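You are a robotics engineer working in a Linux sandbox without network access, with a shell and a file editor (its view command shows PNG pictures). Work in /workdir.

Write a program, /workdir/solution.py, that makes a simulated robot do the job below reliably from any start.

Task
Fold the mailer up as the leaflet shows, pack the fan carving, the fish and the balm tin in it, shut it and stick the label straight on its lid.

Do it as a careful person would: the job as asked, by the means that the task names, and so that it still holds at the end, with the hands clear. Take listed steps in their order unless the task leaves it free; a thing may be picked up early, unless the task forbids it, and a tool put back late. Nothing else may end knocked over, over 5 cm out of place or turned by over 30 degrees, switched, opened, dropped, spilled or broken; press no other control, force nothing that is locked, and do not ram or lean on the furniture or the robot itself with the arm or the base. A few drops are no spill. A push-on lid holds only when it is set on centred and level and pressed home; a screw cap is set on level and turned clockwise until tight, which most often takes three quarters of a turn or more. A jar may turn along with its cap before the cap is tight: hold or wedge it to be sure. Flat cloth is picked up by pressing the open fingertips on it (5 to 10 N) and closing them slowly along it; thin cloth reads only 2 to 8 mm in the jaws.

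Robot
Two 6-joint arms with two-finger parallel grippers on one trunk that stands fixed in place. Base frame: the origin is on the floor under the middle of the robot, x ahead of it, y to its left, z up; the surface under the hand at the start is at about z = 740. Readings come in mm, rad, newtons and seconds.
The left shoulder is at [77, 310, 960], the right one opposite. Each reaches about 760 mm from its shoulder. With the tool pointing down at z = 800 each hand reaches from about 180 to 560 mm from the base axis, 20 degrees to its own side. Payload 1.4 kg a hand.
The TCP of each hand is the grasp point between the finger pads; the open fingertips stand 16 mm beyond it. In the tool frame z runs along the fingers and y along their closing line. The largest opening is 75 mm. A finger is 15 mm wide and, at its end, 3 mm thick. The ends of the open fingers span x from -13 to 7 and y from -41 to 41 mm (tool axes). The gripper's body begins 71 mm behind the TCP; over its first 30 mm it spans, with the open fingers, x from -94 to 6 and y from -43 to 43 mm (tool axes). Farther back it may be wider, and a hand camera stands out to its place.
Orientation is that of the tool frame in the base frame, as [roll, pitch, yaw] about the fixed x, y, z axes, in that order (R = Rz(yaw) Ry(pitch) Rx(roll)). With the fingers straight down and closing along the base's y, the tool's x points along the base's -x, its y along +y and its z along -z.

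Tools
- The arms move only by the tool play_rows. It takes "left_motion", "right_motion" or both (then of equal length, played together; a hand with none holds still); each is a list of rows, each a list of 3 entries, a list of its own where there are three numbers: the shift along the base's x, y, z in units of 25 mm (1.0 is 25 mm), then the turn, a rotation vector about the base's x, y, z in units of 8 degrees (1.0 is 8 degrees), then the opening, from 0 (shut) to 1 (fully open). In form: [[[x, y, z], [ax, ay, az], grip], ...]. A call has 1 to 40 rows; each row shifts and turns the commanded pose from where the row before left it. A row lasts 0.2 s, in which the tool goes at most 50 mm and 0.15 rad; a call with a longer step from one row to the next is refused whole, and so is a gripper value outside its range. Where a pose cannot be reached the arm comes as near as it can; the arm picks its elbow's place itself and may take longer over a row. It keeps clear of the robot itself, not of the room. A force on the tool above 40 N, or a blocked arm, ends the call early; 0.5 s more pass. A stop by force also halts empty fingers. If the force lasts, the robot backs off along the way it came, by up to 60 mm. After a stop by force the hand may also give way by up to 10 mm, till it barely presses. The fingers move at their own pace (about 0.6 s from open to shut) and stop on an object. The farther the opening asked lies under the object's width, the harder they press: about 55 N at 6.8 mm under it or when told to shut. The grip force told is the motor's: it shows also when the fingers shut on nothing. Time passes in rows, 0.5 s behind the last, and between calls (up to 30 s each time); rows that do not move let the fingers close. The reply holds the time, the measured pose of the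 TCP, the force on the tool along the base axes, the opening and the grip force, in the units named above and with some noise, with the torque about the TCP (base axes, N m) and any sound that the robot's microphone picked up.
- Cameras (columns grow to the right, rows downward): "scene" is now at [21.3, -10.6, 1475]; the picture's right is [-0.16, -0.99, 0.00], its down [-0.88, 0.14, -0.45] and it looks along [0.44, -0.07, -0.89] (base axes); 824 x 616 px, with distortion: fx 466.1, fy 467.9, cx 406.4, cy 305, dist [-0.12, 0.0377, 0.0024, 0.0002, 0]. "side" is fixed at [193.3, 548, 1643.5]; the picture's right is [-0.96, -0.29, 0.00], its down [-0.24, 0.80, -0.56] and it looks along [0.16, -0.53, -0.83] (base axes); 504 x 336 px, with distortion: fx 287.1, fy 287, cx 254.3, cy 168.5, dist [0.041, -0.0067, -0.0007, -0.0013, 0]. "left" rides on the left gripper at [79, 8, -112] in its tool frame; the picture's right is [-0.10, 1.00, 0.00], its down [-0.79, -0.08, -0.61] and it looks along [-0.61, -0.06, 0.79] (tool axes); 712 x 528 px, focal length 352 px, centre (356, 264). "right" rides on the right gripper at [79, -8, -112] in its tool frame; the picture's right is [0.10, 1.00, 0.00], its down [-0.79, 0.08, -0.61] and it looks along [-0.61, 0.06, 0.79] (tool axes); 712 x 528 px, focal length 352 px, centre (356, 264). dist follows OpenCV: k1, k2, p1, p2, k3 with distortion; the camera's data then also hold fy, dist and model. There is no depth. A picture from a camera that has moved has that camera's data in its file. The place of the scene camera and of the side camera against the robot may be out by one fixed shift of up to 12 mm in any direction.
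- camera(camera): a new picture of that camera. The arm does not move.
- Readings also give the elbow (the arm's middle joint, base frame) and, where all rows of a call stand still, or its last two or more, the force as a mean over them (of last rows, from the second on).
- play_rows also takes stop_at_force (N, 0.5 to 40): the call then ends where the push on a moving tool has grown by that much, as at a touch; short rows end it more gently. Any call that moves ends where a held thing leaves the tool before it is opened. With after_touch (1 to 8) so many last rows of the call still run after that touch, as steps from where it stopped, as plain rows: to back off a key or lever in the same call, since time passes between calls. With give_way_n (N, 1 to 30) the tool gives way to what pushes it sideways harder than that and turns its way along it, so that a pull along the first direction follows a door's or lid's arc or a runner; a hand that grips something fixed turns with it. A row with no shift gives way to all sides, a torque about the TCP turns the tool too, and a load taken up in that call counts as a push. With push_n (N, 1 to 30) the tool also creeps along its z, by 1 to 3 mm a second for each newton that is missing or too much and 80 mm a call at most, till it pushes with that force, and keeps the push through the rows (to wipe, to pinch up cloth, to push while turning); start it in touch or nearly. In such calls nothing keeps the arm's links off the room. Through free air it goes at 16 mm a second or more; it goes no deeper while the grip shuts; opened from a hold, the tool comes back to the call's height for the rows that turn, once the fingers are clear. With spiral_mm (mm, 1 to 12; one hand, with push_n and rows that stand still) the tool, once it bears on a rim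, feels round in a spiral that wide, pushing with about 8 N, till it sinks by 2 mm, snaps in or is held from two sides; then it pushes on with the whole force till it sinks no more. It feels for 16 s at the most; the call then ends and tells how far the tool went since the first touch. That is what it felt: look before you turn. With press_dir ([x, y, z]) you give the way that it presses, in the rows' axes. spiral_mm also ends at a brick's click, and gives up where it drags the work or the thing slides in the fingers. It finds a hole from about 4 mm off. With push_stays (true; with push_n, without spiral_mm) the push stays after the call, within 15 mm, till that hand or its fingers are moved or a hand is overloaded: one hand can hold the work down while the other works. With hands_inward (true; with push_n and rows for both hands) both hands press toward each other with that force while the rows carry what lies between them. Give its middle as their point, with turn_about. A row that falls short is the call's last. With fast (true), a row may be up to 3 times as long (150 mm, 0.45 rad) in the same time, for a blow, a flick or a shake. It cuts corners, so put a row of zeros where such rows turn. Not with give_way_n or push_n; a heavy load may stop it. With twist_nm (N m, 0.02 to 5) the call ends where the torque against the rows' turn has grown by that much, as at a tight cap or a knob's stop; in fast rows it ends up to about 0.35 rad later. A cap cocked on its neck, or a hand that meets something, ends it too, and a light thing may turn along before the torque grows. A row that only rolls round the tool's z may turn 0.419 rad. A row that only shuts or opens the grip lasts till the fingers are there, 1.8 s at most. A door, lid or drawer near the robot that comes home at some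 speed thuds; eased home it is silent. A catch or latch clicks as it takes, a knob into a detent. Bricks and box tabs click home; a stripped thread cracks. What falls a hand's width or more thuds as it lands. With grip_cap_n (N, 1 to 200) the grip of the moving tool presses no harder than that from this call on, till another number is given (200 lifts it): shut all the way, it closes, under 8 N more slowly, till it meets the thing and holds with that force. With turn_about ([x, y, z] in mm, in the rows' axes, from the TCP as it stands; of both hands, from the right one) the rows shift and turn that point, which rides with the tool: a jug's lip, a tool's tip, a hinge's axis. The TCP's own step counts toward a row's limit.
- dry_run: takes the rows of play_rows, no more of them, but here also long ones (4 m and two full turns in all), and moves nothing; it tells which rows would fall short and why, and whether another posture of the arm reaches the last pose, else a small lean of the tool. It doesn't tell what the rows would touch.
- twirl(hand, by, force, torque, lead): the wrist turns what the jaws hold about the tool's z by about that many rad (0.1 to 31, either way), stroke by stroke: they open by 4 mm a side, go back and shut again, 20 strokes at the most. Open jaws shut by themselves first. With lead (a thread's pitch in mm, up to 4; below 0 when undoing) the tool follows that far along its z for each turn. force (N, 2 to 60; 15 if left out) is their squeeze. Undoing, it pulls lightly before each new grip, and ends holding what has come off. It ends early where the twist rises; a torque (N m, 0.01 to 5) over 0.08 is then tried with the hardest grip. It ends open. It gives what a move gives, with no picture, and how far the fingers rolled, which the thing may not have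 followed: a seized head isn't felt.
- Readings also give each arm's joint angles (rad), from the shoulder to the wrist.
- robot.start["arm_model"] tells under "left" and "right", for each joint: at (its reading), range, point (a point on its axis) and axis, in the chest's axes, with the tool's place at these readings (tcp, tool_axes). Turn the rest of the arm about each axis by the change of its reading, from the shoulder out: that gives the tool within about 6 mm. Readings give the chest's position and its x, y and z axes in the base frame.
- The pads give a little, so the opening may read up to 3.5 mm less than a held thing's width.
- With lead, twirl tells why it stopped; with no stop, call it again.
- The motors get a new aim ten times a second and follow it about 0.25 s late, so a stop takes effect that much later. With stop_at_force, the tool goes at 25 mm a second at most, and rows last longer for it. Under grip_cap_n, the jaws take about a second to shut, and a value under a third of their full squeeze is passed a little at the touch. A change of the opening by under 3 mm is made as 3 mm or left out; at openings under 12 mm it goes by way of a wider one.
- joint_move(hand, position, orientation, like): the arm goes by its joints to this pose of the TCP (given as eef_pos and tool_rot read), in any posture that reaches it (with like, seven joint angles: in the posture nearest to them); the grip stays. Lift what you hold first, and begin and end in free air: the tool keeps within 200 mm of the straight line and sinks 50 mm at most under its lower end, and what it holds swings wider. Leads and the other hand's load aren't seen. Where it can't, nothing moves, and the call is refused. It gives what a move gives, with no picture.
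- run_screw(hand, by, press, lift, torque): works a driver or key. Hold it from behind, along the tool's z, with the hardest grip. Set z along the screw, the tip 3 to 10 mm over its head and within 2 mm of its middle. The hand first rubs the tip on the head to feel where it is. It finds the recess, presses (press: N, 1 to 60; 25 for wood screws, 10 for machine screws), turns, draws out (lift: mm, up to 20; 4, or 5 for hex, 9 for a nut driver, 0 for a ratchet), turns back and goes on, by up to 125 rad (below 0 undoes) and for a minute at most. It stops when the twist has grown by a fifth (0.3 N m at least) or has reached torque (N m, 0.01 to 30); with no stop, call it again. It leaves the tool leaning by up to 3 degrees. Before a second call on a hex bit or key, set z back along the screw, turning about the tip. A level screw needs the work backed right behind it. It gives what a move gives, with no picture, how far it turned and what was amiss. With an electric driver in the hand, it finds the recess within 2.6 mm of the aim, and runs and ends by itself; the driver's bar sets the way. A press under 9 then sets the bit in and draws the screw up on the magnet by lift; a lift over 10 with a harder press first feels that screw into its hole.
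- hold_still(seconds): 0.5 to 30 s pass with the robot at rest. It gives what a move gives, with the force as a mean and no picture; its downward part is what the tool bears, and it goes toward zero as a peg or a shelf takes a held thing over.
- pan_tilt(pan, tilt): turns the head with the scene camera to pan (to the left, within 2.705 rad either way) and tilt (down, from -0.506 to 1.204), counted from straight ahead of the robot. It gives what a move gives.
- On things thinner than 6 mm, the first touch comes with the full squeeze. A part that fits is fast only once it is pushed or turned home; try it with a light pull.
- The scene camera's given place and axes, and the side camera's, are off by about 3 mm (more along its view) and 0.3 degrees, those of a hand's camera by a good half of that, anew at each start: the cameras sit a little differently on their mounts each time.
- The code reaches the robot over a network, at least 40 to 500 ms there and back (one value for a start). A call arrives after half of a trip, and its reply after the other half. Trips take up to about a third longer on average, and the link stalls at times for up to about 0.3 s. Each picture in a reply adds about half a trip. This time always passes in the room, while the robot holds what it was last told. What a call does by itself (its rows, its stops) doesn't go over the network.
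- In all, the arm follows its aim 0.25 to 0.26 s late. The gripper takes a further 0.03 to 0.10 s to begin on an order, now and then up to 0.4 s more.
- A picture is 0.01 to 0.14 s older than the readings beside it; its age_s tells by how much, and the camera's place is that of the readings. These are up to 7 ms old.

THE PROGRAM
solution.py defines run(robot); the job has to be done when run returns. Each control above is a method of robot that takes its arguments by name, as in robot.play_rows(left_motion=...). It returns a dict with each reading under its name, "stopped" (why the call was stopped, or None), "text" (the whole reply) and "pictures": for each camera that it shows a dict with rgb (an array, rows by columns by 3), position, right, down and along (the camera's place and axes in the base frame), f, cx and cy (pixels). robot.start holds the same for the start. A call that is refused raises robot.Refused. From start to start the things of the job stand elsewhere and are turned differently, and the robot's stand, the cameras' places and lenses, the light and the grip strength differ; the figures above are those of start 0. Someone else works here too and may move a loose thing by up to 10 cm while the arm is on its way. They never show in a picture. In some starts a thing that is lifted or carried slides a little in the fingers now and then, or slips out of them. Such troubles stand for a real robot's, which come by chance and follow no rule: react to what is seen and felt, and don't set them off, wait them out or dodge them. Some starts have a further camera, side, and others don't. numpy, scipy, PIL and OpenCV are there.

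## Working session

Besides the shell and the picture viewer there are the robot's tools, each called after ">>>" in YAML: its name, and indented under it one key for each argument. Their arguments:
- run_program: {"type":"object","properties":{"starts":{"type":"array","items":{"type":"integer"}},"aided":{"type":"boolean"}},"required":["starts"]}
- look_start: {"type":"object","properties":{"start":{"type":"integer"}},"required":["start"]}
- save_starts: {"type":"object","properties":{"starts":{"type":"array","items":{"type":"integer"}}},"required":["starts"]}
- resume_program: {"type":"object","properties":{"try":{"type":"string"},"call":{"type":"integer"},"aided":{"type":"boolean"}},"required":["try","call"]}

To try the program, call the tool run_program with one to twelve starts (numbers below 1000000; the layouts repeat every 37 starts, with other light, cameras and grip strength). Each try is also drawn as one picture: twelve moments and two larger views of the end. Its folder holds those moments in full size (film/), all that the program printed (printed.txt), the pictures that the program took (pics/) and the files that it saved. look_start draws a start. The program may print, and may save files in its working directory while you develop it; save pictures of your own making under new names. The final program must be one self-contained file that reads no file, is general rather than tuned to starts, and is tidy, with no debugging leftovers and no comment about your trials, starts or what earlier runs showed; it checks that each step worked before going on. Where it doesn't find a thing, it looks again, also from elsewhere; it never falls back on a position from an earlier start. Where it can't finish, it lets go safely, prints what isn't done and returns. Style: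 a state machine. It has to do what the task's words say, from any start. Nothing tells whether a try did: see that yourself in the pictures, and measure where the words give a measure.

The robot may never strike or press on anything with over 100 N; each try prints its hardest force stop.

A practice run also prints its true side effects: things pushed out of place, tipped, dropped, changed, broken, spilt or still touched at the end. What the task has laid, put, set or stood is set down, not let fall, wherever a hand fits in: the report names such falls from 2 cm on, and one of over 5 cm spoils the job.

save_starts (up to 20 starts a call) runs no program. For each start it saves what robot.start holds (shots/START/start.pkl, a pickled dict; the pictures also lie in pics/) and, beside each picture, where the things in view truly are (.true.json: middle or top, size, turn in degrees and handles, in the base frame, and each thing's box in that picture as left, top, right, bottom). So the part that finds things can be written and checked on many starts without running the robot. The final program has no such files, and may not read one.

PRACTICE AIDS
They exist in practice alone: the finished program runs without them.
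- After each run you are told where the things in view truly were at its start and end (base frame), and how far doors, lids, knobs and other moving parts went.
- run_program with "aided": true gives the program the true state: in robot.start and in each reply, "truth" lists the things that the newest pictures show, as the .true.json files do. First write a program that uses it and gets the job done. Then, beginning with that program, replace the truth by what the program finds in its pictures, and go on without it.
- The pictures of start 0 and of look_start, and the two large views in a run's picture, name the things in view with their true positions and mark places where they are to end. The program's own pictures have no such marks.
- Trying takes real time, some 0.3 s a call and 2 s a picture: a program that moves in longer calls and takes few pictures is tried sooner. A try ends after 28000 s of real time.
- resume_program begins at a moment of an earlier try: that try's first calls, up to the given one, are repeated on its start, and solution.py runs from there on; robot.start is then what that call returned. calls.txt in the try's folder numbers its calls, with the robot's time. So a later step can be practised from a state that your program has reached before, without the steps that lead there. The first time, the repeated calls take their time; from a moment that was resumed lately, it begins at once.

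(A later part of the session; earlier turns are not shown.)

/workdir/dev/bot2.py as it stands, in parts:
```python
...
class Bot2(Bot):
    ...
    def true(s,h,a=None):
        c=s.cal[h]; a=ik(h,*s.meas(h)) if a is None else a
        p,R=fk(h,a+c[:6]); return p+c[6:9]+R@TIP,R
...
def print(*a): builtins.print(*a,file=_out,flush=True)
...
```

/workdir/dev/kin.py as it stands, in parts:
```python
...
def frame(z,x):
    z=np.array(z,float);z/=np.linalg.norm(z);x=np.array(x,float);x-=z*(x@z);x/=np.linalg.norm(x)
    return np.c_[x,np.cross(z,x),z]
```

View /tmp/m.jpg

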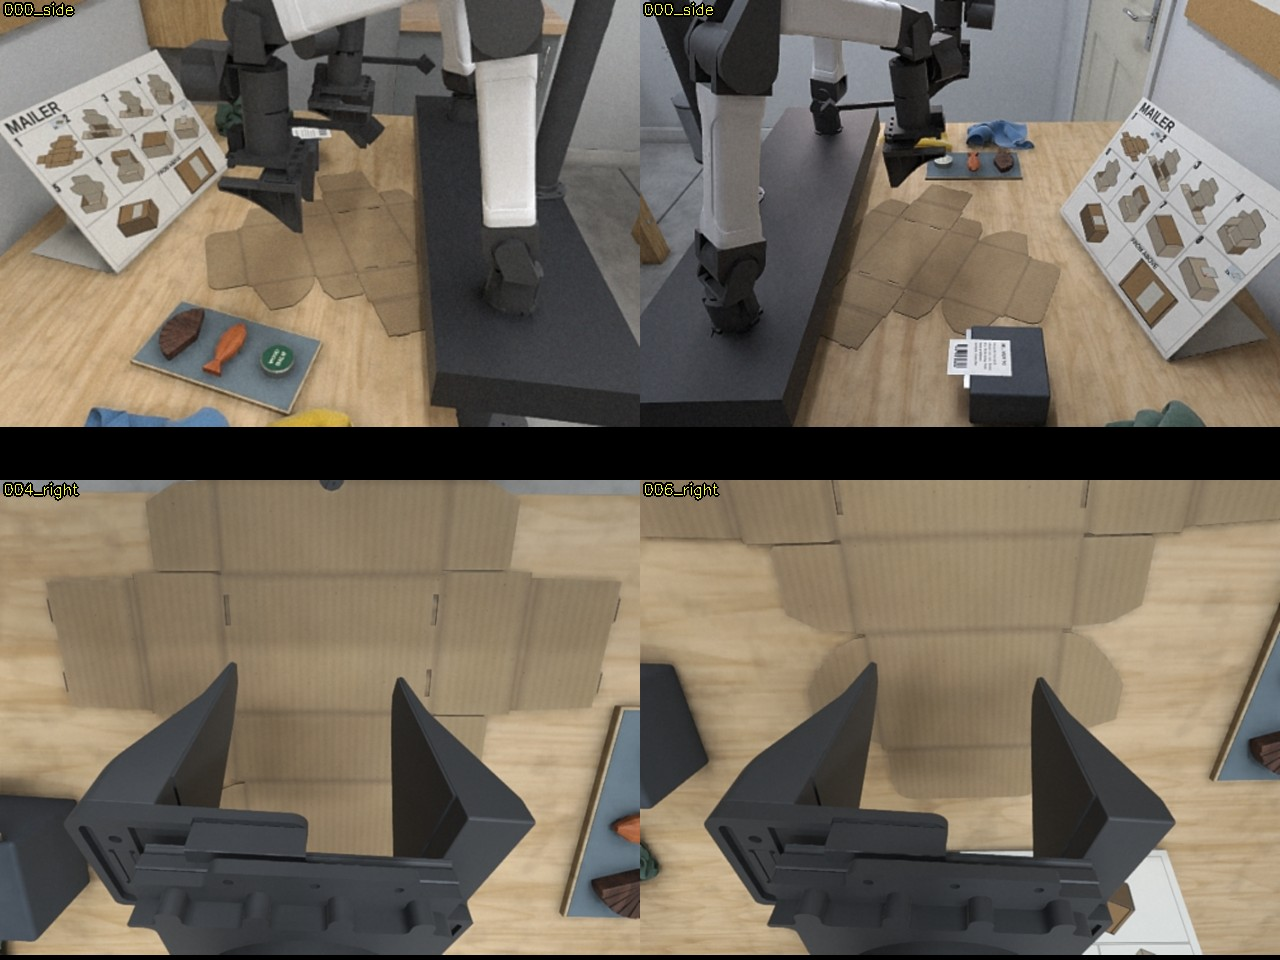

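View /tmp/a.jpg

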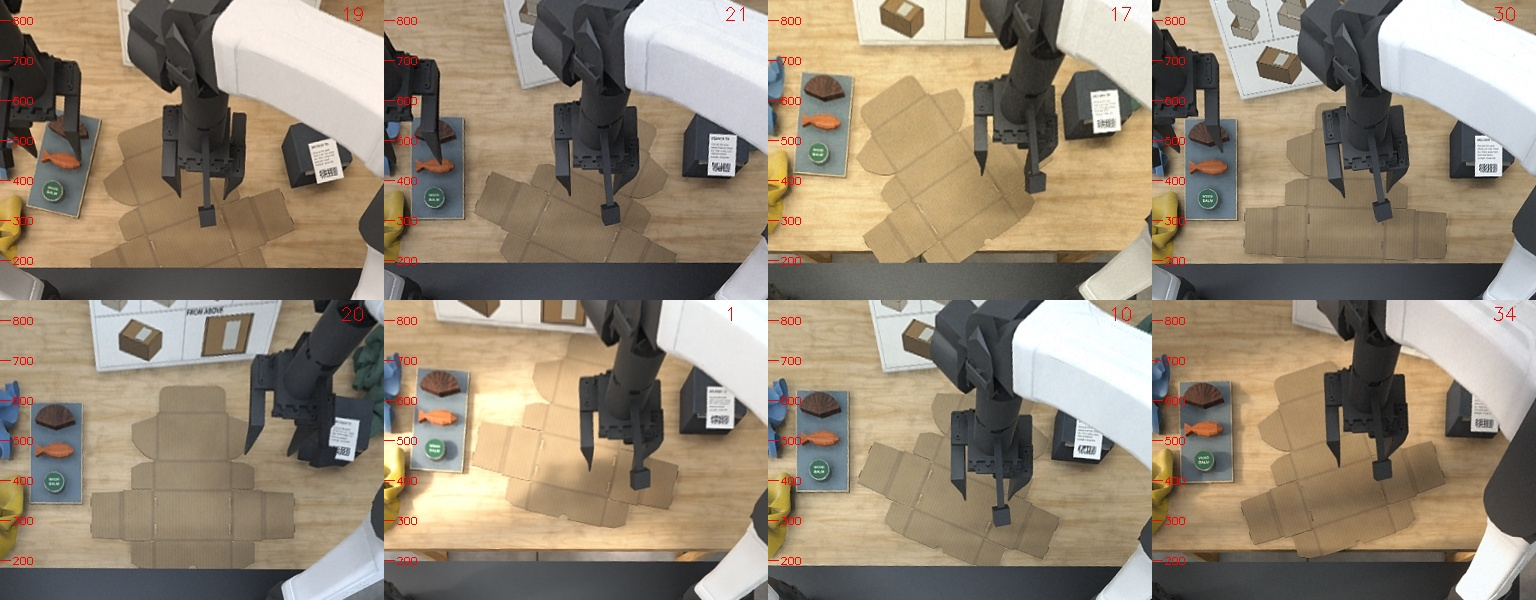

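```bash
mkdir -p /workdir/src /workdir/old; cd /workdir; mv t[1-9].py old/
cat > src/a_geom.py <<'E'
"""Fold a roll-end mailer, pack three goods in it, shut it and label it.

Lengths are in mm, angles in degrees, forces in newtons. Heights count from the table top.
The mailer's frame has its origin in the middle of its floor, u toward the lid, v to the left.
"""
import cv2
import numpy as np
from scipy.optimize import least_squares
from scipy.spatial.transform import Rotation
from scipy.special import erf

TABLE = 740.0
CARD = 2.8


class Failed(Exception):
    """A step did not have its effect."""


# ---------------------------------------------------------------- geometry

def turn(vector):
    """Rotation matrix of a rotation vector in degrees."""
    return cv2.Rodrigues(np.radians(np.asarray(vector, float)))[0]


def turn_of(matrix):
    """Rotation vector in degrees of a rotation matrix."""
    return np.degrees(Rotation.from_matrix(matrix).as_rotvec())


def sin(angle):
    return np.sin(np.radians(angle))


def cos(angle):
    return np.cos(np.radians(angle))


def unit(vectors):
    return vectors / (np.linalg.norm(vectors, axis=-1, keepdims=True) + 1e-12)


class Frame:
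    """A place and a turn on the table."""

    def __init__(self, x=0.0, y=0.0, yaw=0.0):
        self.x, self.y, self.yaw = x, y, yaw
        self.origin = np.array([x, y, TABLE])
        self.axes = turn([0, 0, yaw])

    def world(self, points):
        return np.asarray(points, float) @ self.axes.T + self.origin

    def local(self, points):
        return (np.asarray(points, float) - self.origin) @ self.axes

    def moved(self, du, dv, dyaw):
        return Frame(*self.world([du, dv, 0])[:2], self.yaw + dyaw)


class View:
    """A picture with its camera."""

    def __init__(self, picture):
        self.rgb = picture['rgb']
        self.place = np.array(picture['position'], float)
        left, _, right = np.linalg.svd(np.c_[picture['right'], picture['down'], picture['along']])
        self.axes = left @ right
        self.lens = np.array([[picture['f'], 0, picture['cx']],
                              [0, picture.get('fy', picture['f']), picture['cy']], [0, 0, 1.0]])
        self.dist = np.array(picture.get('dist', np.zeros(5)), float)
        self.shade = np.log(self.rgb[..., :2].astype(np.float32).mean(2) + 8)

    def project(self, points):
        seen = (np.asarray(points, float) - self.place) @ self.axes
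        depth = np.maximum(seen[..., 2], 1e-3)
        x, y = seen[..., 0] / depth, seen[..., 1] / depth
        k1, k2, p1, p2, k3 = self.dist
        r = np.minimum(x * x + y * y, 4)
        radial = 1 + r * (k1 + r * (k2 + r * k3))
        bent = np.stack([x * radial + 2 * p1 * x * y + p2 * (r + 2 * x * x),
                         y * radial + p1 * (r + 2 * y * y) + 2 * p2 * x * y], -1)
        return bent * self.lens[[0, 1], [0, 1]] + self.lens[:2, 2]

    def read(self, image, points):
        """Values of a float image at points in space; NaN outside the picture."""
        pixels = np.clip(self.project(points), -1e4, 1e4).astype(np.float32)
        flat = pixels.reshape(len(pixels), -1, 2)
        values = cv2.remap(image, flat[..., 0], flat[..., 1], cv2.INTER_LINEAR,
                           borderValue=(np.nan,) * 4)
        return values.reshape(pixels.shape[:-1] + image.shape[2:])

    def plan(self, image, frame, half, cell, height):
        """The image laid on a level square round a frame: rows run along u, columns along v."""
        steps = np.arange(-half, half + cell / 2, cell)
        grid = np.stack(np.meshgrid(steps, steps, [height], indexing='ij'), -1)[:, :, 0]
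        return self.read(image, frame.world(grid))

E
cat > src/b_arm.py <<'E'

# ---------------------------------------------------------------- arms

DOWN = np.diag([-1.0, 1, -1])
FLANGE = np.array([[0, 0, 1.0], [0, 1, 0], [-1, 0, 0]])
WRIST_TO_TCP = np.array([166.3, 0, -44])
FINGERTIP = np.array([-2, 0, 16.0])
LOWEST = np.array([-147, -88, -88, -88, -88, -118.0])
HIGHEST = np.array([147, 118, 85, 88, 88, 118.0])
FRICTION_LAG = np.array([0.12, 0.3, 0.3, 0.55, 0.6, 0.65])
STIFFNESS = np.radians([350, 350, 400, 30, 22, 20]) * 1000
WIDEST = 75.0
INNER, MIDDLE, OUTER = 1, 0, -1


class Chain:
    """Kinematics of one arm, with the joint offsets and the base shift that its readings lack."""

    def __init__(self, side):
        self.base = np.array([60, 300.0 * side, 960])
        self.offsets, self.shift = np.zeros(6), np.zeros(3)

    def links(self, joints):
        """Joint places, joint axes, TCP and tool axes as the robot reckons them."""
        place, axes, places, spins = self.base, np.eye(3), [], []
        reaches = (0, 0, 0), (20, 0, 0), (0, 0, 264), (245, 0, 60), (74, 0, 0), (0, 0, 0)
        for reach, axis, angle in zip(reaches, (2, 1, 1, 1, 2, 0), joints):
            place = place + axes @ reach
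            places.append(place)
            spins.append(axes[:, axis])
            axes = axes @ turn(np.eye(3)[axis] * angle)
        return np.array(places), np.array(spins), place + axes @ WRIST_TO_TCP, axes @ FLANGE

    def solve(self, tcp, axes):
        """Joint angles for a TCP pose as the robot reckons it."""
        last = axes @ FLANGE.T
        wrist = tcp - last @ WRIST_TO_TCP - self.base
        swing = np.arctan2(wrist[1], wrist[0])
        m = turn([0, 0, -np.degrees(swing)]) @ last
        dip = (np.arctan2(-m[2, 0], m[0, 0]) + 2) % (2 * np.pi) - 2
        out, up = np.hypot(*wrist[:2]) - 20 - 74 * np.cos(dip), wrist[2] + 74 * np.sin(dip)
        upper, fore = 264, np.hypot(245, 60)
        bend = np.arccos(np.clip((out**2 + up**2 - upper**2 - fore**2) / (2 * upper * fore), -1, 1))
        shoulder = np.arctan2(out, up) - np.arctan2(fore * np.sin(bend), upper + fore * np.cos(bend))
        elbow = bend - np.arctan2(245, 60)
        return np.degrees([swing, shoulder, elbow, dip - shoulder - elbow,
                           np.arcsin(np.clip(m[1, 0], -1, 1)), np.arctan2(-m[1, 2], m[1, 1])])

    def true_tcp(self, joints):
        tcp, axes = self.links(joints + self.offsets)[2:]
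        return tcp + self.shift, axes

    def joints_for(self, tip, axes):
        return self.solve(tip - axes @ FINGERTIP - self.shift, axes) - self.offsets

    def give(self, joints, force):
        """How far the soft joints yield when the fingertips push with a force."""
        places, spins, tcp, axes = self.links(joints)
        return np.cross(spins, tcp + axes @ FINGERTIP - places) @ force / STIFFNESS


def room(joints):
    """Degrees left to the nearest joint limit or to the stretched elbow."""
    return min((joints - LOWEST).min(), (HIGHEST - joints).min(), joints[2] + 70)


class Hand:
    """One arm, moved by stances. A stance is given in a frame, alike for both hands:

    u, w, z  the working point; w counts toward the hand's own side
    finger   which point that is: the INNER or OUTER finger's tip, or the MIDDLE between them
    heading  turn from +u toward the other hand's side
    roll     lean of the fingers toward the inner finger
    pitch    lean of the fingers toward the heading
    gap      opening
    push     force (u, w, z) that the working point is to exert
    """

    KEYS = 'u', 'w', 'z', 'finger', 'heading', 'roll', 'pitch', 'gap', 'push'
    PLAIN = dict(finger=MIDDLE, heading=0, roll=0, pitch=0, gap=0, push=np.zeros(3))

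    def __init__(self, robot, name, reply):
        self.robot, self.name = robot, name
        self.side = 1 if name == 'left' else -1
        self.mirror = np.array([1, self.side, 1])
        self.chain = Chain(self.side)
        self.frame, self.stance, self.parked = Frame(), None, False
        self.take(reply)
        self.rest_here()
        self.asked_gap = min(self.gap, WIDEST)

    def take(self, reply):
        """Note the readings of a reply."""
        self.reply = reply
        self.tcp = np.array(reply[self.name + '_eef_pos'], float)
        self.axes = Rotation.from_euler('xyz', reply[self.name + '_tool_rot']).as_matrix()
        self.joints = self.chain.solve(self.tcp, self.axes)
        self.gap = reply[self.name + '_finger_gap']
        self.force = np.array(reply[self.name + '_wrist_force'], float)

    def rest_here(self):
        self.command, self.wanted, self.lead = (self.tcp, self.axes), self.joints, np.zeros(6)

    def to_finger(self, axes, finger, gap):
        return axes[:, 1] * -self.side * finger * gap / 2

    def joints_at(self, frame, stance):
        axes = (frame.axes @ turn([0, 0, -self.side * stance['heading']])
                @ turn([-self.side * stance['roll'], 0, 0]) @ turn([0, -stance['pitch'], 0]) @ DOWN)
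        point = frame.world(self.mirror * [stance['u'], stance['w'], stance['z']])
        return self.chain.joints_for(point - self.to_finger(axes, stance['finger'], stance['gap']), axes)

    def where(self):
        """Where the working point has got to, as (u, w, z)."""
        tcp, axes = self.chain.true_tcp(self.joints)
        point = tcp + axes @ FINGERTIP + self.to_finger(axes, self.stance['finger'], self.gap)
        return self.frame.local(point) * self.mirror

    def miss(self):
        return self.where() - [self.stance[key] for key in 'uwz']

    def play(self, steps, **options):
        """Run (joints, gap, force) steps, leading the joints by their friction and their give."""
        rows = []
        for joints, gap, force in steps:
            if room(joints) < -3:
                raise Failed(f'the {self.name} arm cannot reach')
        for joints, gap, force in steps:
            self.lead = np.clip(self.lead + 8 * (joints - self.wanted), -FRICTION_LAG, FRICTION_LAG)
            self.wanted, self.asked_gap = joints, gap
            tcp, axes = self.chain.links(joints + self.lead + self.chain.give(joints, force))[2:]
            shift, spin = (tcp - self.command[0]) / 25, turn_of(axes @ self.command[1].T) / 8
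            parts = int(max(np.linalg.norm(shift) / 1.95, np.linalg.norm(spin) / 1.05)) + 1
            grip = float(np.clip(gap / WIDEST, 0, 1))
            rows += [[list(shift / parts), list(spin / parts), grip]] * parts
            self.command = tcp, axes
        self.parked = False
        for first in range(0, len(rows), 40):
            self.take(self.robot.play_rows(**{self.name + '_motion': rows[first:first + 40]}, **options))
            if self.reply['stopped']:
                self.rest_here()
                return False
        return True

    def sweep(self, changes, speed=25, settle=0, **options):
        """Go straight from stance to stance, each given by what changes; speed in mm a row."""
        steps, old = [], self.stance
        for change in changes:
            new = {**old, **change}
            way = np.linalg.norm([new[key] - old[key] for key in 'uwz'])
            swing = np.linalg.norm([new[key] - old[key] for key in ('heading', 'roll', 'pitch')])
            jaws = abs(new['gap'] * new['finger'] - old['gap'] * old['finger'])
            count = int(np.ceil(max(way / change.get('speed', speed), swing / 7, jaws / 12, 1)))
            for share in np.arange(1, count + 1) / count:
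                stance = {key: np.multiply(old[key], 1 - share) + np.multiply(new[key], share)
                          for key in self.KEYS}
                steps.append((self.joints_at(self.frame, stance), stance['gap'],
                              self.frame.axes @ (self.mirror * stance['push'])))
            old = new
        done = self.play(steps + steps[-1:] * settle, **options)
        self.stance = old
        if not done:
            self.stance.update(zip('uwz', self.where()), push=np.zeros(3))
        return done

    def go(self, speed=25, settle=0, **change):
        return self.sweep([change], speed, settle)

    def fly(self, frame, **stance):
        """Go by the joints, through free air, to a stance in a frame."""
        stance = {**self.PLAIN, **stance}
        start, way = self.wanted, self.joints_at(frame, stance) - self.wanted
        count = int(np.abs(way * [1.6, 1.6, 1.6, 1, 1, 1]).max() / 7) + 1
        shares = np.r_[np.arange(1, count), count - 0.3, count] / count
        done = self.play([(start + way * share, stance['gap'], np.zeros(3)) for share in shares])
        self.frame, self.stance = frame, stance
        return done

    def park(self):
        if not self.parked:
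            self.fly(Frame(), u=300, w=450, z=180, heading=-20, gap=self.asked_gap)
            self.parked = True

    def look(self):
        """A picture of the hand's camera, placed where it truly is."""
        view = View(self.robot.camera(camera=self.name)['pictures'][self.name])
        view.mount = self.axes.T @ (view.place - self.tcp), self.axes.T @ view.axes
        view.joints = self.joints
        self.place_view(view)
        return view

    def place_view(self, view):
        tcp, axes = self.chain.true_tcp(view.joints)
        view.place, view.axes = tcp + axes @ view.mount[0], axes @ view.mount[1]

E
cat > src/c_flat.py <<'E'

# ---------------------------------------------------------------- the flat blank

OUTLINE = [(322, 0), (322, 63), (319.3, 73), (312, 80.3), (302, 83), (255, 83), (255, 88),
           (247.3, 88), (225, 150.8), (187.5, 150.8), (165, 135), (149, 118), (140.3, 103),
           (137, 88.5), (133, 95), (129.5, 129.5), (116, 152.5), (63, 152.5), (63, 173), (59, 173),
           (56.5, 250), (-56.5, 250), (-59, 173), (-63, 173), (-63, 152.5), (-116, 152.5),
           (-129.5, 129.5), (-132, 96), (-134.5, 96), (-134.5, 12)]
CREASES = [((61.5, 0), (61.5, 92)), ((-61.5, 0), (-61.5, 92)), ((134.6, 0), (134.6, 84)),
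           ((254.4, 0), (254.4, 80)), ((-15, 98.2), (15, 98.2)), ((68, 95), (128, 95)),
           ((-68, 95), (-128, 95)), ((142, 87.3), (244, 87.3))]


def blank_marks(spacing=12):
    """Points on the blank's outline and creases, their normals, and which are creases."""
    marks = []
    for crease, lines in enumerate((zip(OUTLINE, OUTLINE[1:]), CREASES)):
        for start, end in np.array(list(lines), float):
            along = unit(end - start)
            count = int(np.linalg.norm(end - start) / spacing + 0.3)
            for index in range(count):
                u, v = start + (end - start) * (index + 0.5) / count
                if not (v > 249 and 16 < abs(u) < 49):
                    marks += [(u, v * side, CARD, along[1], -along[0] * side, 0, crease)
                              for side in (1, -1)]
    marks = np.array(marks)
    return marks[:, :3], marks[:, 3:6], marks[:, 6] > 0


MARKS, NORMALS, IS_CREASE = blank_marks()


def search_blank(view, near, reach, swing, cell=2.0, blur=1.2):
    """The frame, within reach and swing of another, where the blank's outline fits best."""
    rim, span = int(350 / cell), int(reach / cell)
    plan = cv2.GaussianBlur(view.plan(view.shade, near, (rim + span) * cell, cell, CARD), (0, 0), blur)
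    slope = np.nan_to_num(np.stack(np.gradient(plan)))
    slope /= np.hypot(*slope) + 0.02
    best = -np.inf, None
    for yaw in np.arange(-swing, swing + 0.1, 1.0):
        axes = turn([0, 0, yaw])
        cells = np.rint(MARKS[~IS_CREASE] @ axes.T / cell).astype(int) + rim
        score = np.zeros((2 * span + 1,) * 2, np.float32)
        for (row, column, _), (du, dv, _) in zip(cells, (NORMALS[~IS_CREASE] @ axes.T).tolist()):
            patch = slope[:, row:row + 2 * span + 1, column:column + 2 * span + 1]
            score += du * patch[0] + dv * patch[1]
        if score.max() > best[0]:
            row, column = np.unravel_index(score.argmax(), score.shape)
            best = score.max(), near.moved((row - span) * cell, (column - span) * cell, yaw)
    return best[1]


def match_marks(view, frame, reach):
    """Marks of the blank found within reach: their places, their pixels, their normals there."""
    points, normals = frame.world(MARKS), NORMALS @ frame.axes.T
    alongs = np.cross([0, 0, 1], normals)
    sight = view.place - points
    rim_seen = np.maximum((sight * normals).sum(1) / sight[:, 2] * CARD, 0)
    window, across = np.arange(-6, 6.1, 0.5), np.arange(-reach - 6, reach + 6.1, 0.5)
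    strips = (points[:, None, None] + across[:, None, None] * normals[:, None, None]
              + np.linspace(-5, 5, 9)[:, None] * alongs[:, None, None])
    profiles = view.read(view.shade, strips).mean(2)
    pixels = view.project(points)
    crossing = unit(view.project(points + alongs) - pixels)[:, ::-1] * [1, -1]
    scale = np.abs(((view.project(points + normals) - pixels) * crossing).sum(1))
    usable = np.isfinite(profiles).all(1) & (sight @ view.axes[:, 2] < -20) & (scale > 0.33)
    found, shifts = [], []
    for index in np.flatnonzero(usable):
        blur = 1.27 / scale[index]
        if IS_CREASE[index]:
            model = -0.12 * np.exp(-window**2 / (8 + blur**2))
        else:
            model = 0.5 * erf((window - rim_seen[index]) / blur) - 0.4 * erf(window / blur)
        model -= model.mean()
        cuts = np.lib.stride_tricks.sliding_window_view(profiles[index], len(window))
        cuts = cuts - cuts.mean(1, keepdims=True)
        fit = cuts @ unit(model) / np.sqrt((cuts**2).sum(1) + 0.1 * model @ model)
        top = fit.argmax()
        if fit[top] > 0.55 and 0 < top < len(fit) - 1:
            before, peak, after = fit[top - 1:top + 2]
            found.append(index)
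            shifts.append((top + 0.5 * (before - after) / (before - 2 * peak + after)) / 2 - reach)
    seen = points[found] + normals[found] * np.array(shifts)[:, None]
    return points[found], view.project(seen), crossing[found]


def mark_errors(view, matches):
    points, pixels, crossing = matches
    return ((view.project(points) - pixels) * crossing).sum(1)


def settle_view(view, frame, reaches, looseness):
    """Move a view's camera until it sees the blank at the frame; give the marks that agree."""
    place, axes, change = view.place, view.axes, np.zeros(6)

    def errors(change, matches):
        shift, spin = np.split(change * looseness, 2)
        view.place = frame.origin + shift + turn([0, 0, spin[2]]) @ (place - frame.origin)
        view.axes = turn(spin) @ axes
        return np.r_[mark_errors(view, matches), change * 0.5]

    for reach in reaches:
        matches = match_marks(view, frame, reach)
        for loss, scale in ('soft_l1', 0.5), ('cauchy', reach / 6):
            change = least_squares(errors, change, loss=loss, f_scale=scale, args=(matches,)).x
        agree = np.abs(errors(change, matches)[:-6]) < 1
    return [part[agree] for part in matches]


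def carry_view(view, seen, true):
    """Move a view's camera along the table so that what it saw at one frame lies at another."""
    view.place, view.axes = true.world(seen.local(view.place)), true.axes @ seen.axes.T @ view.axes


def hide_shut_fingers(view, side):
    outline = np.array([(354, 203), (375, 245), (455, 345), (460, 385), (522, 385), (522, 528),
                        (150, 528), (150, 398), (240, 398), (255, 325), (335, 245)])
    outline = (outline - (356, 264)) * (-side, 1) * view.lens[0, 0] / 352 + view.lens[:2, 2]
    mask = cv2.fillPoly(np.zeros(view.shade.shape, np.uint8), [outline.astype(np.int32)], 1)
    view.shade[cv2.dilate(mask, np.ones((17, 17))) > 0] = np.nan


def fit_arm(hand, sightings):
    """Set the arm's joint offsets and base shift so that its camera's sightings agree."""
    chain = hand.chain

    def errors(values):
        chain.offsets, chain.shift = values[:6], values[6:]
        misses = [values / [3, 3, 3, 5, 5, 6, 15, 15, 10]]
        for view, place, axes in sightings:
            hand.place_view(view)
            ahead = [0, 0, 170]
            misses += [view.place + view.axes @ ahead - place - axes @ ahead,
                       3 * turn_of(view.axes @ axes.T)]
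        return np.concatenate(misses)

    result = least_squares(errors, np.r_[chain.offsets, chain.shift], loss='soft_l1')
    return np.linalg.norm(errors(result.x)[9:].reshape(-1, 6), axis=1)

E
cat > /tmp/t.py <<'E'
import pickle,json,time
for f in 'a_geom b_arm c_flat'.split(): exec(open(f'/workdir/src/{f}.py').read())
np.set_printoptions(precision=1,suppress=True,linewidth=200)
for i in range(37):
    s=pickle.load(open(f'/workdir/shots/{i}/start.pkl','rb'));p=json.load(open(f'/workdir/shots/{i}/truth.json'))['pose']
    v=View(s['pictures']['scene']);t=time.time()
    f=search_blank(v,Frame(340,-50,0),210,50,3.0,1.0);p0=v.place
    m=settle_view(v,f,(8,4,3),[30,30,8,.3,.3,5])
    print(i,np.array([f.x,f.y,f.yaw])-p,v.place-p0,len(m[0]),'%.1f'%(time.time()-t),s['head pan, tilt'],s['pictures']['right']['f'],s['pictures']['right']['rgb'].shape,s['pictures']['scene']['rgb'].shape, np.array(s['right_eef_pos']),np.array(s['left_eef_pos']))
print(len(MARKS))
E
python3 /tmp/t.py
```

```text
0 [ 7.1 -2.1  0.4] [-2.7 -0.4 -1.3] 205 0.4 [-0.157, 1.107] 352.0 (528, 712, 3) (616, 824, 3) [ 341.  -202.9  956.6] [270.7 449.8 955.1]
1 [10.5  3.4 -0.4] [ 2.8  2.5 -5.7] 142 0.3 [-0.033, 0.983] 352.0 (528, 712, 3) (616, 824, 3) [ 312.8 -118.5  957.1] [253.7 473.2 993.7]
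2 [ 4.1  0.  -0. ] [-1.5  4.4 -6.5] 190 0.3 [-0.017, 1.007] 352.0 (528, 712, 3) (616, 824, 3) [ 317.6 -104.3  957.1] [ 230.9  492.5 1003.4]
3 [6.1 5.4 0.1] [ 4.5 -5.7 -2. ] 177 0.3 [-0.209, 0.986] 352.0 (528, 712, 3) (616, 824, 3) [ 327.7 -220.3  956.7] [285.1 424.8 995.8]
4 [7.  9.4 0. ] [-0.7  0.2 -3. ] 158 0.3 [0.042, 1.089] 352.0 (528, 712, 3) (616, 824, 3) [271.9 -36.4 989.1] [279.2 572.  956.3]
5 [2.3 1.  0.1] [-0.2  3.  -4.1] 157 0.3 [0.033, 1.103] 352.0 (528, 712, 3) (616, 824, 3) [273.5 -26.  956.6] [335.3 210.8 956.2]
6 [-0.2 -2.8 -0.6] [ 1.6  2.5 -1.8] 173 0.3 [0.019, 1.049] 352.0 (528, 712, 3) (616, 824, 3) [ 264.2  -68.8 1009.1] [284.1 568.7 957. ]
7 [-0.9  2.8 -0.8] [ 2.7 -3.8 -5.3] 163 0.3 [-0.098, 1.075] 352.0 (528, 712, 3) (616, 824, 3) [ 262.1  -75.5 1006.8] [344.1 247.4 956.3]
8 [ 2. -0. -0.] [ 3.8  1.3 -9.4] 184 0.3 [-0.009, 1.091] 352.0 (528, 712, 3) (616, 824, 3) [321.5 -94.4 956.9] [327.8 223.1 990.1]
9 [-8.4 -9.5 -0.8] [  0.9   2.7 -11.1] 165 0.3 [0.052, 1.068] 352.0 (528, 712, 3) (616, 824, 3) [ 265.2  -74.3 1008.9] [318.3 237.1 993.4]
10 [-2.5  2.9  0.1] [ 2.9 -2.  -0.9] 162 0.3 [-0.073, 1.094] 352.0 (528, 712, 3) (616, 824, 3) [267.8 -60.9 956.7] [226.3 502.3 984.3]
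11 [5.  0.4 0.1] [ 0.1 -3.8 -4.1] 151 0.3 [-0.077, 1.115] 352.0 (528, 712, 3) (616, 824, 3) [267.8 -51.6 956.8] [ 222.7  497.8 1003.1]
12 [ 3.2  7.  -0.5] [ 2.   0.5 -0.4] 196 0.3 [0.072, 1.021] 352.0 (528, 712, 3) (616, 824, 3) [ 269.2 -447.7 1012.1] [ 251.1  474.2 1007.8]
13 [-2.7  3.2  0.4] [-0.  -4.1 -1. ] 166 0.3 [-0.11, 1.058] 352.0 (528, 712, 3) (616, 824, 3) [259.7 -82.  998.9] [311.1 544.3 956.7]
14 [13.9 -0.4 -0.6] [ 5.8  3.5 -3.7] 180 0.3 [-0.023, 1.121] 352.0 (528, 712, 3) (616, 824, 3) [ 263.7  -70.4 1013.3] [356.8 218.2 977.8]
15 [-4.2 -9.9 -0.3] [  2.1  -5.1 -11.2] 197 0.3 [-0.168, 1.058] 352.0 (528, 712, 3) (616, 824, 3) [ 305.2 -135.4  956.6] [336.3 211.  956.3]
16 [5.1 3.1 0. ] [ 3.9 -5.4 -5.3] 148 0.3 [-0.028, 1.124] 352.0 (528, 712, 3) (616, 824, 3) [270.4 -51.5 956.5] [333.3 215.7 995.4]
17 [ 4.8  9.4 -0.4] [ 1.8  5.6 -4.8] 173 0.3 [-0.028, 1.065] 352.0 (528, 712, 3) (616, 824, 3) [ 305.4 -135.2  956.9] [250.5 470.9 991. ]
18 [ -3.  -10.1  -0.5] [ 4.7 -7.  -8.4] 212 0.3 [-0.063, 0.977] 352.0 (528, 712, 3) (616, 824, 3) [ 265.1 -448.7 1017.2] [252.1 473.8 955.7]
19 [-6.   1.   0.2] [ 1.3  2.4 -8.2] 137 0.3 [0.098, 1.15] 352.0 (528, 712, 3) (616, 824, 3) [273.2   3.2 957.1] [342.1 261.2 956.2]
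20 [-10.1  -1.2  -0.3] [-3.9 -3.6 -7.8] 193 0.3 [-0.199, 1.056] 352.0 (528, 712, 3) (616, 824, 3) [ 353.3 -261.7  956.5] [283.8 422.3 954.2]
21 [6.  1.3 0. ] [ 4.2 -4.6 -9.5] 142 0.3 [0.047, 1.145] 352.0 (528, 712, 3) (616, 824, 3) [270.7 -50.3 956.5] [309.  247.4 982.8]
22 [-1.3  0.7 -0.3] [-4.3  0.6 -4.8] 159 0.3 [-0.028, 1.061] 352.0 (528, 712, 3) (616, 824, 3) [272.3 -22.  956.9] [ 210.2  510.2 1006.6]
23 [8.  2.9 0.1] [ 3.6 -3.9  0.5] 158 0.3 [-0.066, 1.079] 352.0 (528, 712, 3) (616, 824, 3) [267.6 -52.4 957.1] [320.1 230.5 956.6]
24 [ 7.2 -0.4 -0.6] [ 0.4  3.7 -4.2] 183 0.3 [0.016, 1.108] 352.0 (528, 712, 3) (616, 824, 3) [323.  -83.6 957.2] [334.1 215.1 956.4]
25 [ 3.8  2.6 -0.3] [ 5.6  1.9 -5.5] 175 0.3 [-0.14, 1.201] 352.0 (528, 712, 3) (616, 824, 3) [326.1 -77.1 956.9] [227.7 500.2 955.3]
26 [6.2 0.1 0.4] [ 5.1  0.9 -2.8] 174 0.3 [-0.236, 1.091] 352.0 (528, 712, 3) (616, 824, 3) [ 295.6 -159.4 1020.5] [266.  451.3 954.9]
27 [ 7.3 -1.5 -0.4] [ 0.8 -3.  -4.6] 171 0.3 [0.124, 1.063] 352.0 (528, 712, 3) (616, 824, 3) [273.   -5.  957.2] [324.1 228.  984.5]
28 [ 8.2 -5.5 -0.2] [-0.6 -2.9 -2.6] 190 0.3 [-0.15, 0.983] 352.0 (528, 712, 3) (616, 824, 3) [ 312.9 -121.1  956.7] [268.5 448.7 994.4]
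29 [-2.  -0.1 -0.6] [ 6.3  2.3 -9.4] 202 0.3 [-0.269, 0.979] 352.0 (528, 712, 3) (616, 824, 3) [ 343.1 -264.9  956.5] [284.6 424.9 995.5]
30 [ 3.3 -3.2  0.5] [ 2.5 -3.8 -2. ] 147 0.3 [-0.024, 1.091] 352.0 (528, 712, 3) (616, 824, 3) [271.4 -43.7 956.6] [349.2 249.8 956.4]
31 [-3.2 -1.8  0.2] [ 0.8 -4.2 -2.7] 164 0.3 [-0.246, 0.902] 352.0 (528, 712, 3) (616, 824, 3) [ 305.6 -139.5  956.8] [267.5 450.4 954.7]
32 [ 6.8 -4.5 -0.4] [ 4.   2.  -3.6] 195 0.3 [-0.12, 1.117] 352.0 (528, 712, 3) (616, 824, 3) [322.2 -94.2 956.8] [ 249.2  477.6 1009.2]
33 [1.5 4.1 0.2] [-3.6 -4.1  2.6] 193 0.3 [-0.223, 1.201] 352.0 (528, 712, 3) (616, 824, 3) [ 345.1 -196.1  956.4] [267.9 451.9 955.8]
34 [7.  3.7 0.3] [ 1.7 -8.3 -2. ] 178 0.3 [-0.192, 1.002] 352.0 (528, 712, 3) (616, 824, 3) [322.6 -86.5 957.2] [ 251.2  474.9 1001.8]
35 [ 6.8 -4.5  0.2] [ 3.  -7.1 -4.6] 183 0.3 [-0.298, 1.031] 352.0 (528, 712, 3) (616, 824, 3) [ 314.  -118.3  984.7] [347.2 192.2 956.4]
36 [4.5 7.1 0.3] [ 0.8 -1.3 -6.5] 179 0.3 [-0.061, 0.972] 352.0 (528, 712, 3) (616, 824, 3) [ 315.5 -109.9  957.2] [251.5 470.8 978.2]
238
```

```bash
cd /workdir
cat > src/h_job.py <<'E'

# ---------------------------------------------------------------- the job

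SURVEY = [dict(u=40, w=0, z=130, heading=20, pitch=-10), dict(u=30, w=30, z=90, heading=85),
          dict(u=0, w=40, z=60, heading=100, roll=-25), dict(u=30, w=20, z=60, heading=65, pitch=25),
          dict(u=50, w=40, z=60, heading=40, roll=30), dict(u=60, w=20, z=50, roll=35, pitch=10),
          dict(u=70, w=30, z=50, pitch=20), dict(u=40, w=-20, z=60, heading=-30, roll=-10, pitch=-15)]


class Job:
    """The states of the job. Each does one step, checks it, and names the state that follows."""

    def __init__(self, robot):
        self.robot = robot
        self.left, self.right = self.hands = [Hand(robot, name, robot.start) for name in ('left', 'right')]
        self.box = None
        self.scene_pose = None

    def other(self, hand):
        return self.right if hand is self.left else self.left

    def scene(self):
        view = View(self.robot.camera(camera='scene')['pictures']['scene'])
        if self.scene_pose:
            view.place, view.axes = self.scene_pose
        return view

    def park(self):
        for hand in self.hands:
            hand.park()

    def find_blank(self):
        """Find the blank, and take the scene camera's sight of it as the measure of all places."""
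        self.park()
        for pan, tilt in (-0.1, 1.08), (-0.4, 1.0), (0.3, 1.0):
            self.robot.pan_tilt(pan=pan, tilt=tilt)
            view = self.scene()
            self.box = search_blank(view, Frame(350, 400 * pan), 240, 60, cell=3.0)
            place = view.place
            if len(settle_view(view, self.box, (8, 4, 3), [30, 30, 8, 0.3, 0.3, 5])[0]) > 110:
                self.scene_pose = view.place, view.axes
                return
        raise Failed('the blank is not in sight')

    def locate_blank(self):
        view = self.scene()
        rough = search_blank(view, self.box, 130, 40, cell=3.0)
        if len(settle_view(view, rough, (8, 4, 3), [30, 30, 0, 0, 0, 5])[0]) < 80:
            raise Failed('the blank is not in sight')
        place, axes = self.scene_pose
        back = axes @ view.axes.T
        self.box = Frame(*(place + back @ (rough.origin - view.place))[:2], rough.yaw + turn_of(back)[2])

    def survey(self, hand):
        """Learn an arm's errors from its camera's pictures of the blank."""
        sightings, before = [], self.box
        square = Frame(np.clip(self.box.x, 310, 380), self.box.y)
        for stance in SURVEY:
            hand.fly(square, **stance)
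            view = hand.look()
            hide_shut_fingers(view, hand.side)
            carry_view(view, search_blank(view, self.box, 60, 12, blur=2), self.box)
            if len(settle_view(view, self.box, (15, 8, 4, 3), [30, 30, 30, 8, 8, 8])[0]) > 40:
                sightings.append((view, view.place, view.axes))
                misses = fit_arm(hand, sightings)
        hand.fly(square, u=0, w=100, z=160)
        hand.park()
        self.locate_blank()
        note('survey', len(sightings), misses, hand.chain.offsets, hand.chain.shift, self.box.origin - before.origin)
        if len(sightings) < 5 or np.sort(misses)[4] > 3 or np.linalg.norm(self.box.origin - before.origin) > 2:
            raise Failed(f'the {hand.name} arm is not calibrated')

E
cat > dev/debug.py <<'E'

# ======== development harness
import pickle, os, time, traceback, glob
np.set_printoptions(precision=1, suppress=True, linewidth=220)
_out=open('out.txt','w')
def note(*a): print(*[round(x,1) if isinstance(x,(float,np.floating)) else x for x in a],file=_out,flush=True)
SHORT={'front wall':'F','back wall':'B','lid':'L','outer wall':'o','wall top':'t','inner wall':'i','front ear':'fe','back ear':'be','lid wing':'w'}
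def short(n):
    n=n[7:]
    for s in('left ','right '):
        if n.startswith(s): return s[0].upper()+SHORT.get(n[len(s):],n[len(s):])
    return SHORT.get(n,n)
class Spy:
    def __init__(s,r,n=0): s._r=r; s.n=n; s.start=r.start; s.Refused=r.Refused; s.T={}; s.now={}; s.clock=0; s.see(r.start); s.log=[]
    def see(s,rep):
        s.now={t['name']:t for t in rep.get('truth') or []}; s.T.update(s.now); s.clock=rep.get('clock',s.clock)
    def __getattr__(s,k):
        f=getattr(s._r,k)
        def g(**kw):
            s.n+=1; rep=f(**kw); s.see(rep)
            if rep.get('stopped'): note('  STOP',s.n,rep['stopped'])
            snd={x:rep[x] for x in rep if 'sound' in x or 'heard' in x}
            if snd: note('  SOUND',s.n,snd)
            elif any(w in rep['text'] for w in ('click','thud','crack')): note('  TEXT',s.n,[l for l in rep['text'].split('\n') if any(w in l for w in ('click','thud','crack'))])
            s.log.append((s.n,k,{x:v for x,v in rep.items() if x not in('pictures','text')}))
            return rep
        return g
def angles(T): return ' '.join(f"{short(n)}={t['now']:.0f}" for n,t in T.items() if 'now' in t and abs(t['now'])>0.5)
def show(hand,tag=''):
    m=SPY.T.get('mailer',{})
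    note(SPY.n,tag,hand.name[0],'t%.0f'%SPY.clock,'at',hand.where(),'miss',hand.miss(),'F',hand.force,'gap',hand.gap,'|',m.get('centre'),m.get('yaw'),m.get('tilt'),angles(SPY.now))
def snap(c='scene'):
    SPY.camera(camera=c); note(SPY.n,'pic',c,angles(SPY.now))
PIV={'mailer':(0,0),'mailer right outer wall':(0,-98.3),'mailer left outer wall':(0,98.3),'mailer back wall':(61.5,0),'mailer front wall':(-61.5,0)}
def raw_true():
    T=SPY.now
    A=np.array([complex(*v) for n,v in PIV.items() if n in T]);B=np.array([complex(*T[n].get('pivot',T[n]['centre'])[:2]) for n in PIV if n in T])
    r=((B-B.mean())*np.conj(A-A.mean())).sum()+3000*np.exp(1j*np.radians(T['mailer']['yaw']+90));r/=abs(r);c=B.mean()-r*A.mean()
    return Frame(c.real,c.imag,np.degrees(np.angle(r)))
def true_box(job):
    t=raw_true();a,b=job.dbg
    return Frame(*b.world(a.local(t.origin))[:2],t.yaw-a.yaw+b.yaw)
def save(job,tag):
    for o in (job,*job.hands): o.robot=None
    d=dict(job.__dict__);H=[dict(h.__dict__,chain=h.chain.__dict__) for h in job.hands]
    for k in('left','right','hands'):d.pop(k)
    enc=lambda d:{k:(('Frame',v.x,v.y,v.yaw) if isinstance(v,Frame) else v) for k,v in d.items()}
    pickle.dump((enc(d),[enc(h) for h in H]),open(f'state_{SPY.n}.pkl','wb'));note('== saved',SPY.n,tag,'t%.0f'%SPY.clock)
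    for o in (job,*job.hands): o.robot=SPY
def load(job,blob):
    d,H=pickle.loads(blob)
    dec=lambda d:{k:(Frame(*v[1:]) if isinstance(v,tuple) and v and isinstance(v[0],str) and v[0]=='Frame' else v) for k,v in d.items()}
    job.__dict__.update(dec(d))
    for h,x in zip(job.hands,H): h.chain.__dict__.update(x.pop('chain'));h.__dict__.update(dec(x))
    for o in (job,*job.hands): o.robot=SPY
def run(robot):
    global SPY
    SPY=Spy(robot,RESUME_N)
    if 'left_eef_pos' not in SPY.start: SPY.start=SPY.hold_still(seconds=0.5)
    job=Job(SPY)
    if RESUME: load(job,RESUME)
    try: experiment(job)
    except Exception: note(traceback.format_exc())
    pickle.dump(SPY.log,open('log.pkl','wb'))
E
cat > mk.py <<'E'
#!/usr/bin/env python3
# mk.py experiment [run call]
import sys,glob
s=''.join(open(f).read() for f in sorted(glob.glob('/workdir/src/*.py')))+open('/workdir/dev/debug.py').read()
if len(sys.argv)>2:
    f=glob.glob(f'/workdir/runs/{int(sys.argv[2]):03d}_*/state_{sys.argv[3]}.pkl')[0];print(f)
    s+=f"RESUME_N={sys.argv[3]};RESUME={open(f,'rb').read()!r}\n"
else: s+='RESUME_N=0;RESUME=None\n'
s+=open(f'/workdir/dev/{sys.argv[1]}.py').read()
compile(s,'s','exec');open('/workdir/solution.py','w').write(s)
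E
cat > dev/x1.py <<'E'
def experiment(job):
    job.find_blank()
    job.dbg=(raw_true(),job.box); job.dbg=[(f.x,f.y,f.yaw) for f in job.dbg]
    for h in job.hands: job.survey(h)
    save(job,'calibrated')
    for h in job.hands:
        h.fly(job.box,u=40,w=60,z=60,gap=0)
        for st in (dict(u=60,w=60,heading=0),dict(u=60,w=60,heading=80),dict(u=100,w=30,heading=0,pitch=25),dict(u=30,w=120,heading=30,roll=20,pitch=0)):
            h.go(z=14,**st);h.go(z=-2,speed=3);note(h.name,h.where()[2],h.force[2]);h.go(z=30)
        h.go(z=150);h.park()
E
sed -i 's/t=raw_true();a,b=job.dbg/t=raw_true();a,b=[Frame(*f) for f in job.dbg]/' dev/debug.py
chmod +x mk.py; ./mk.py x1
```

```text
(no output)
```

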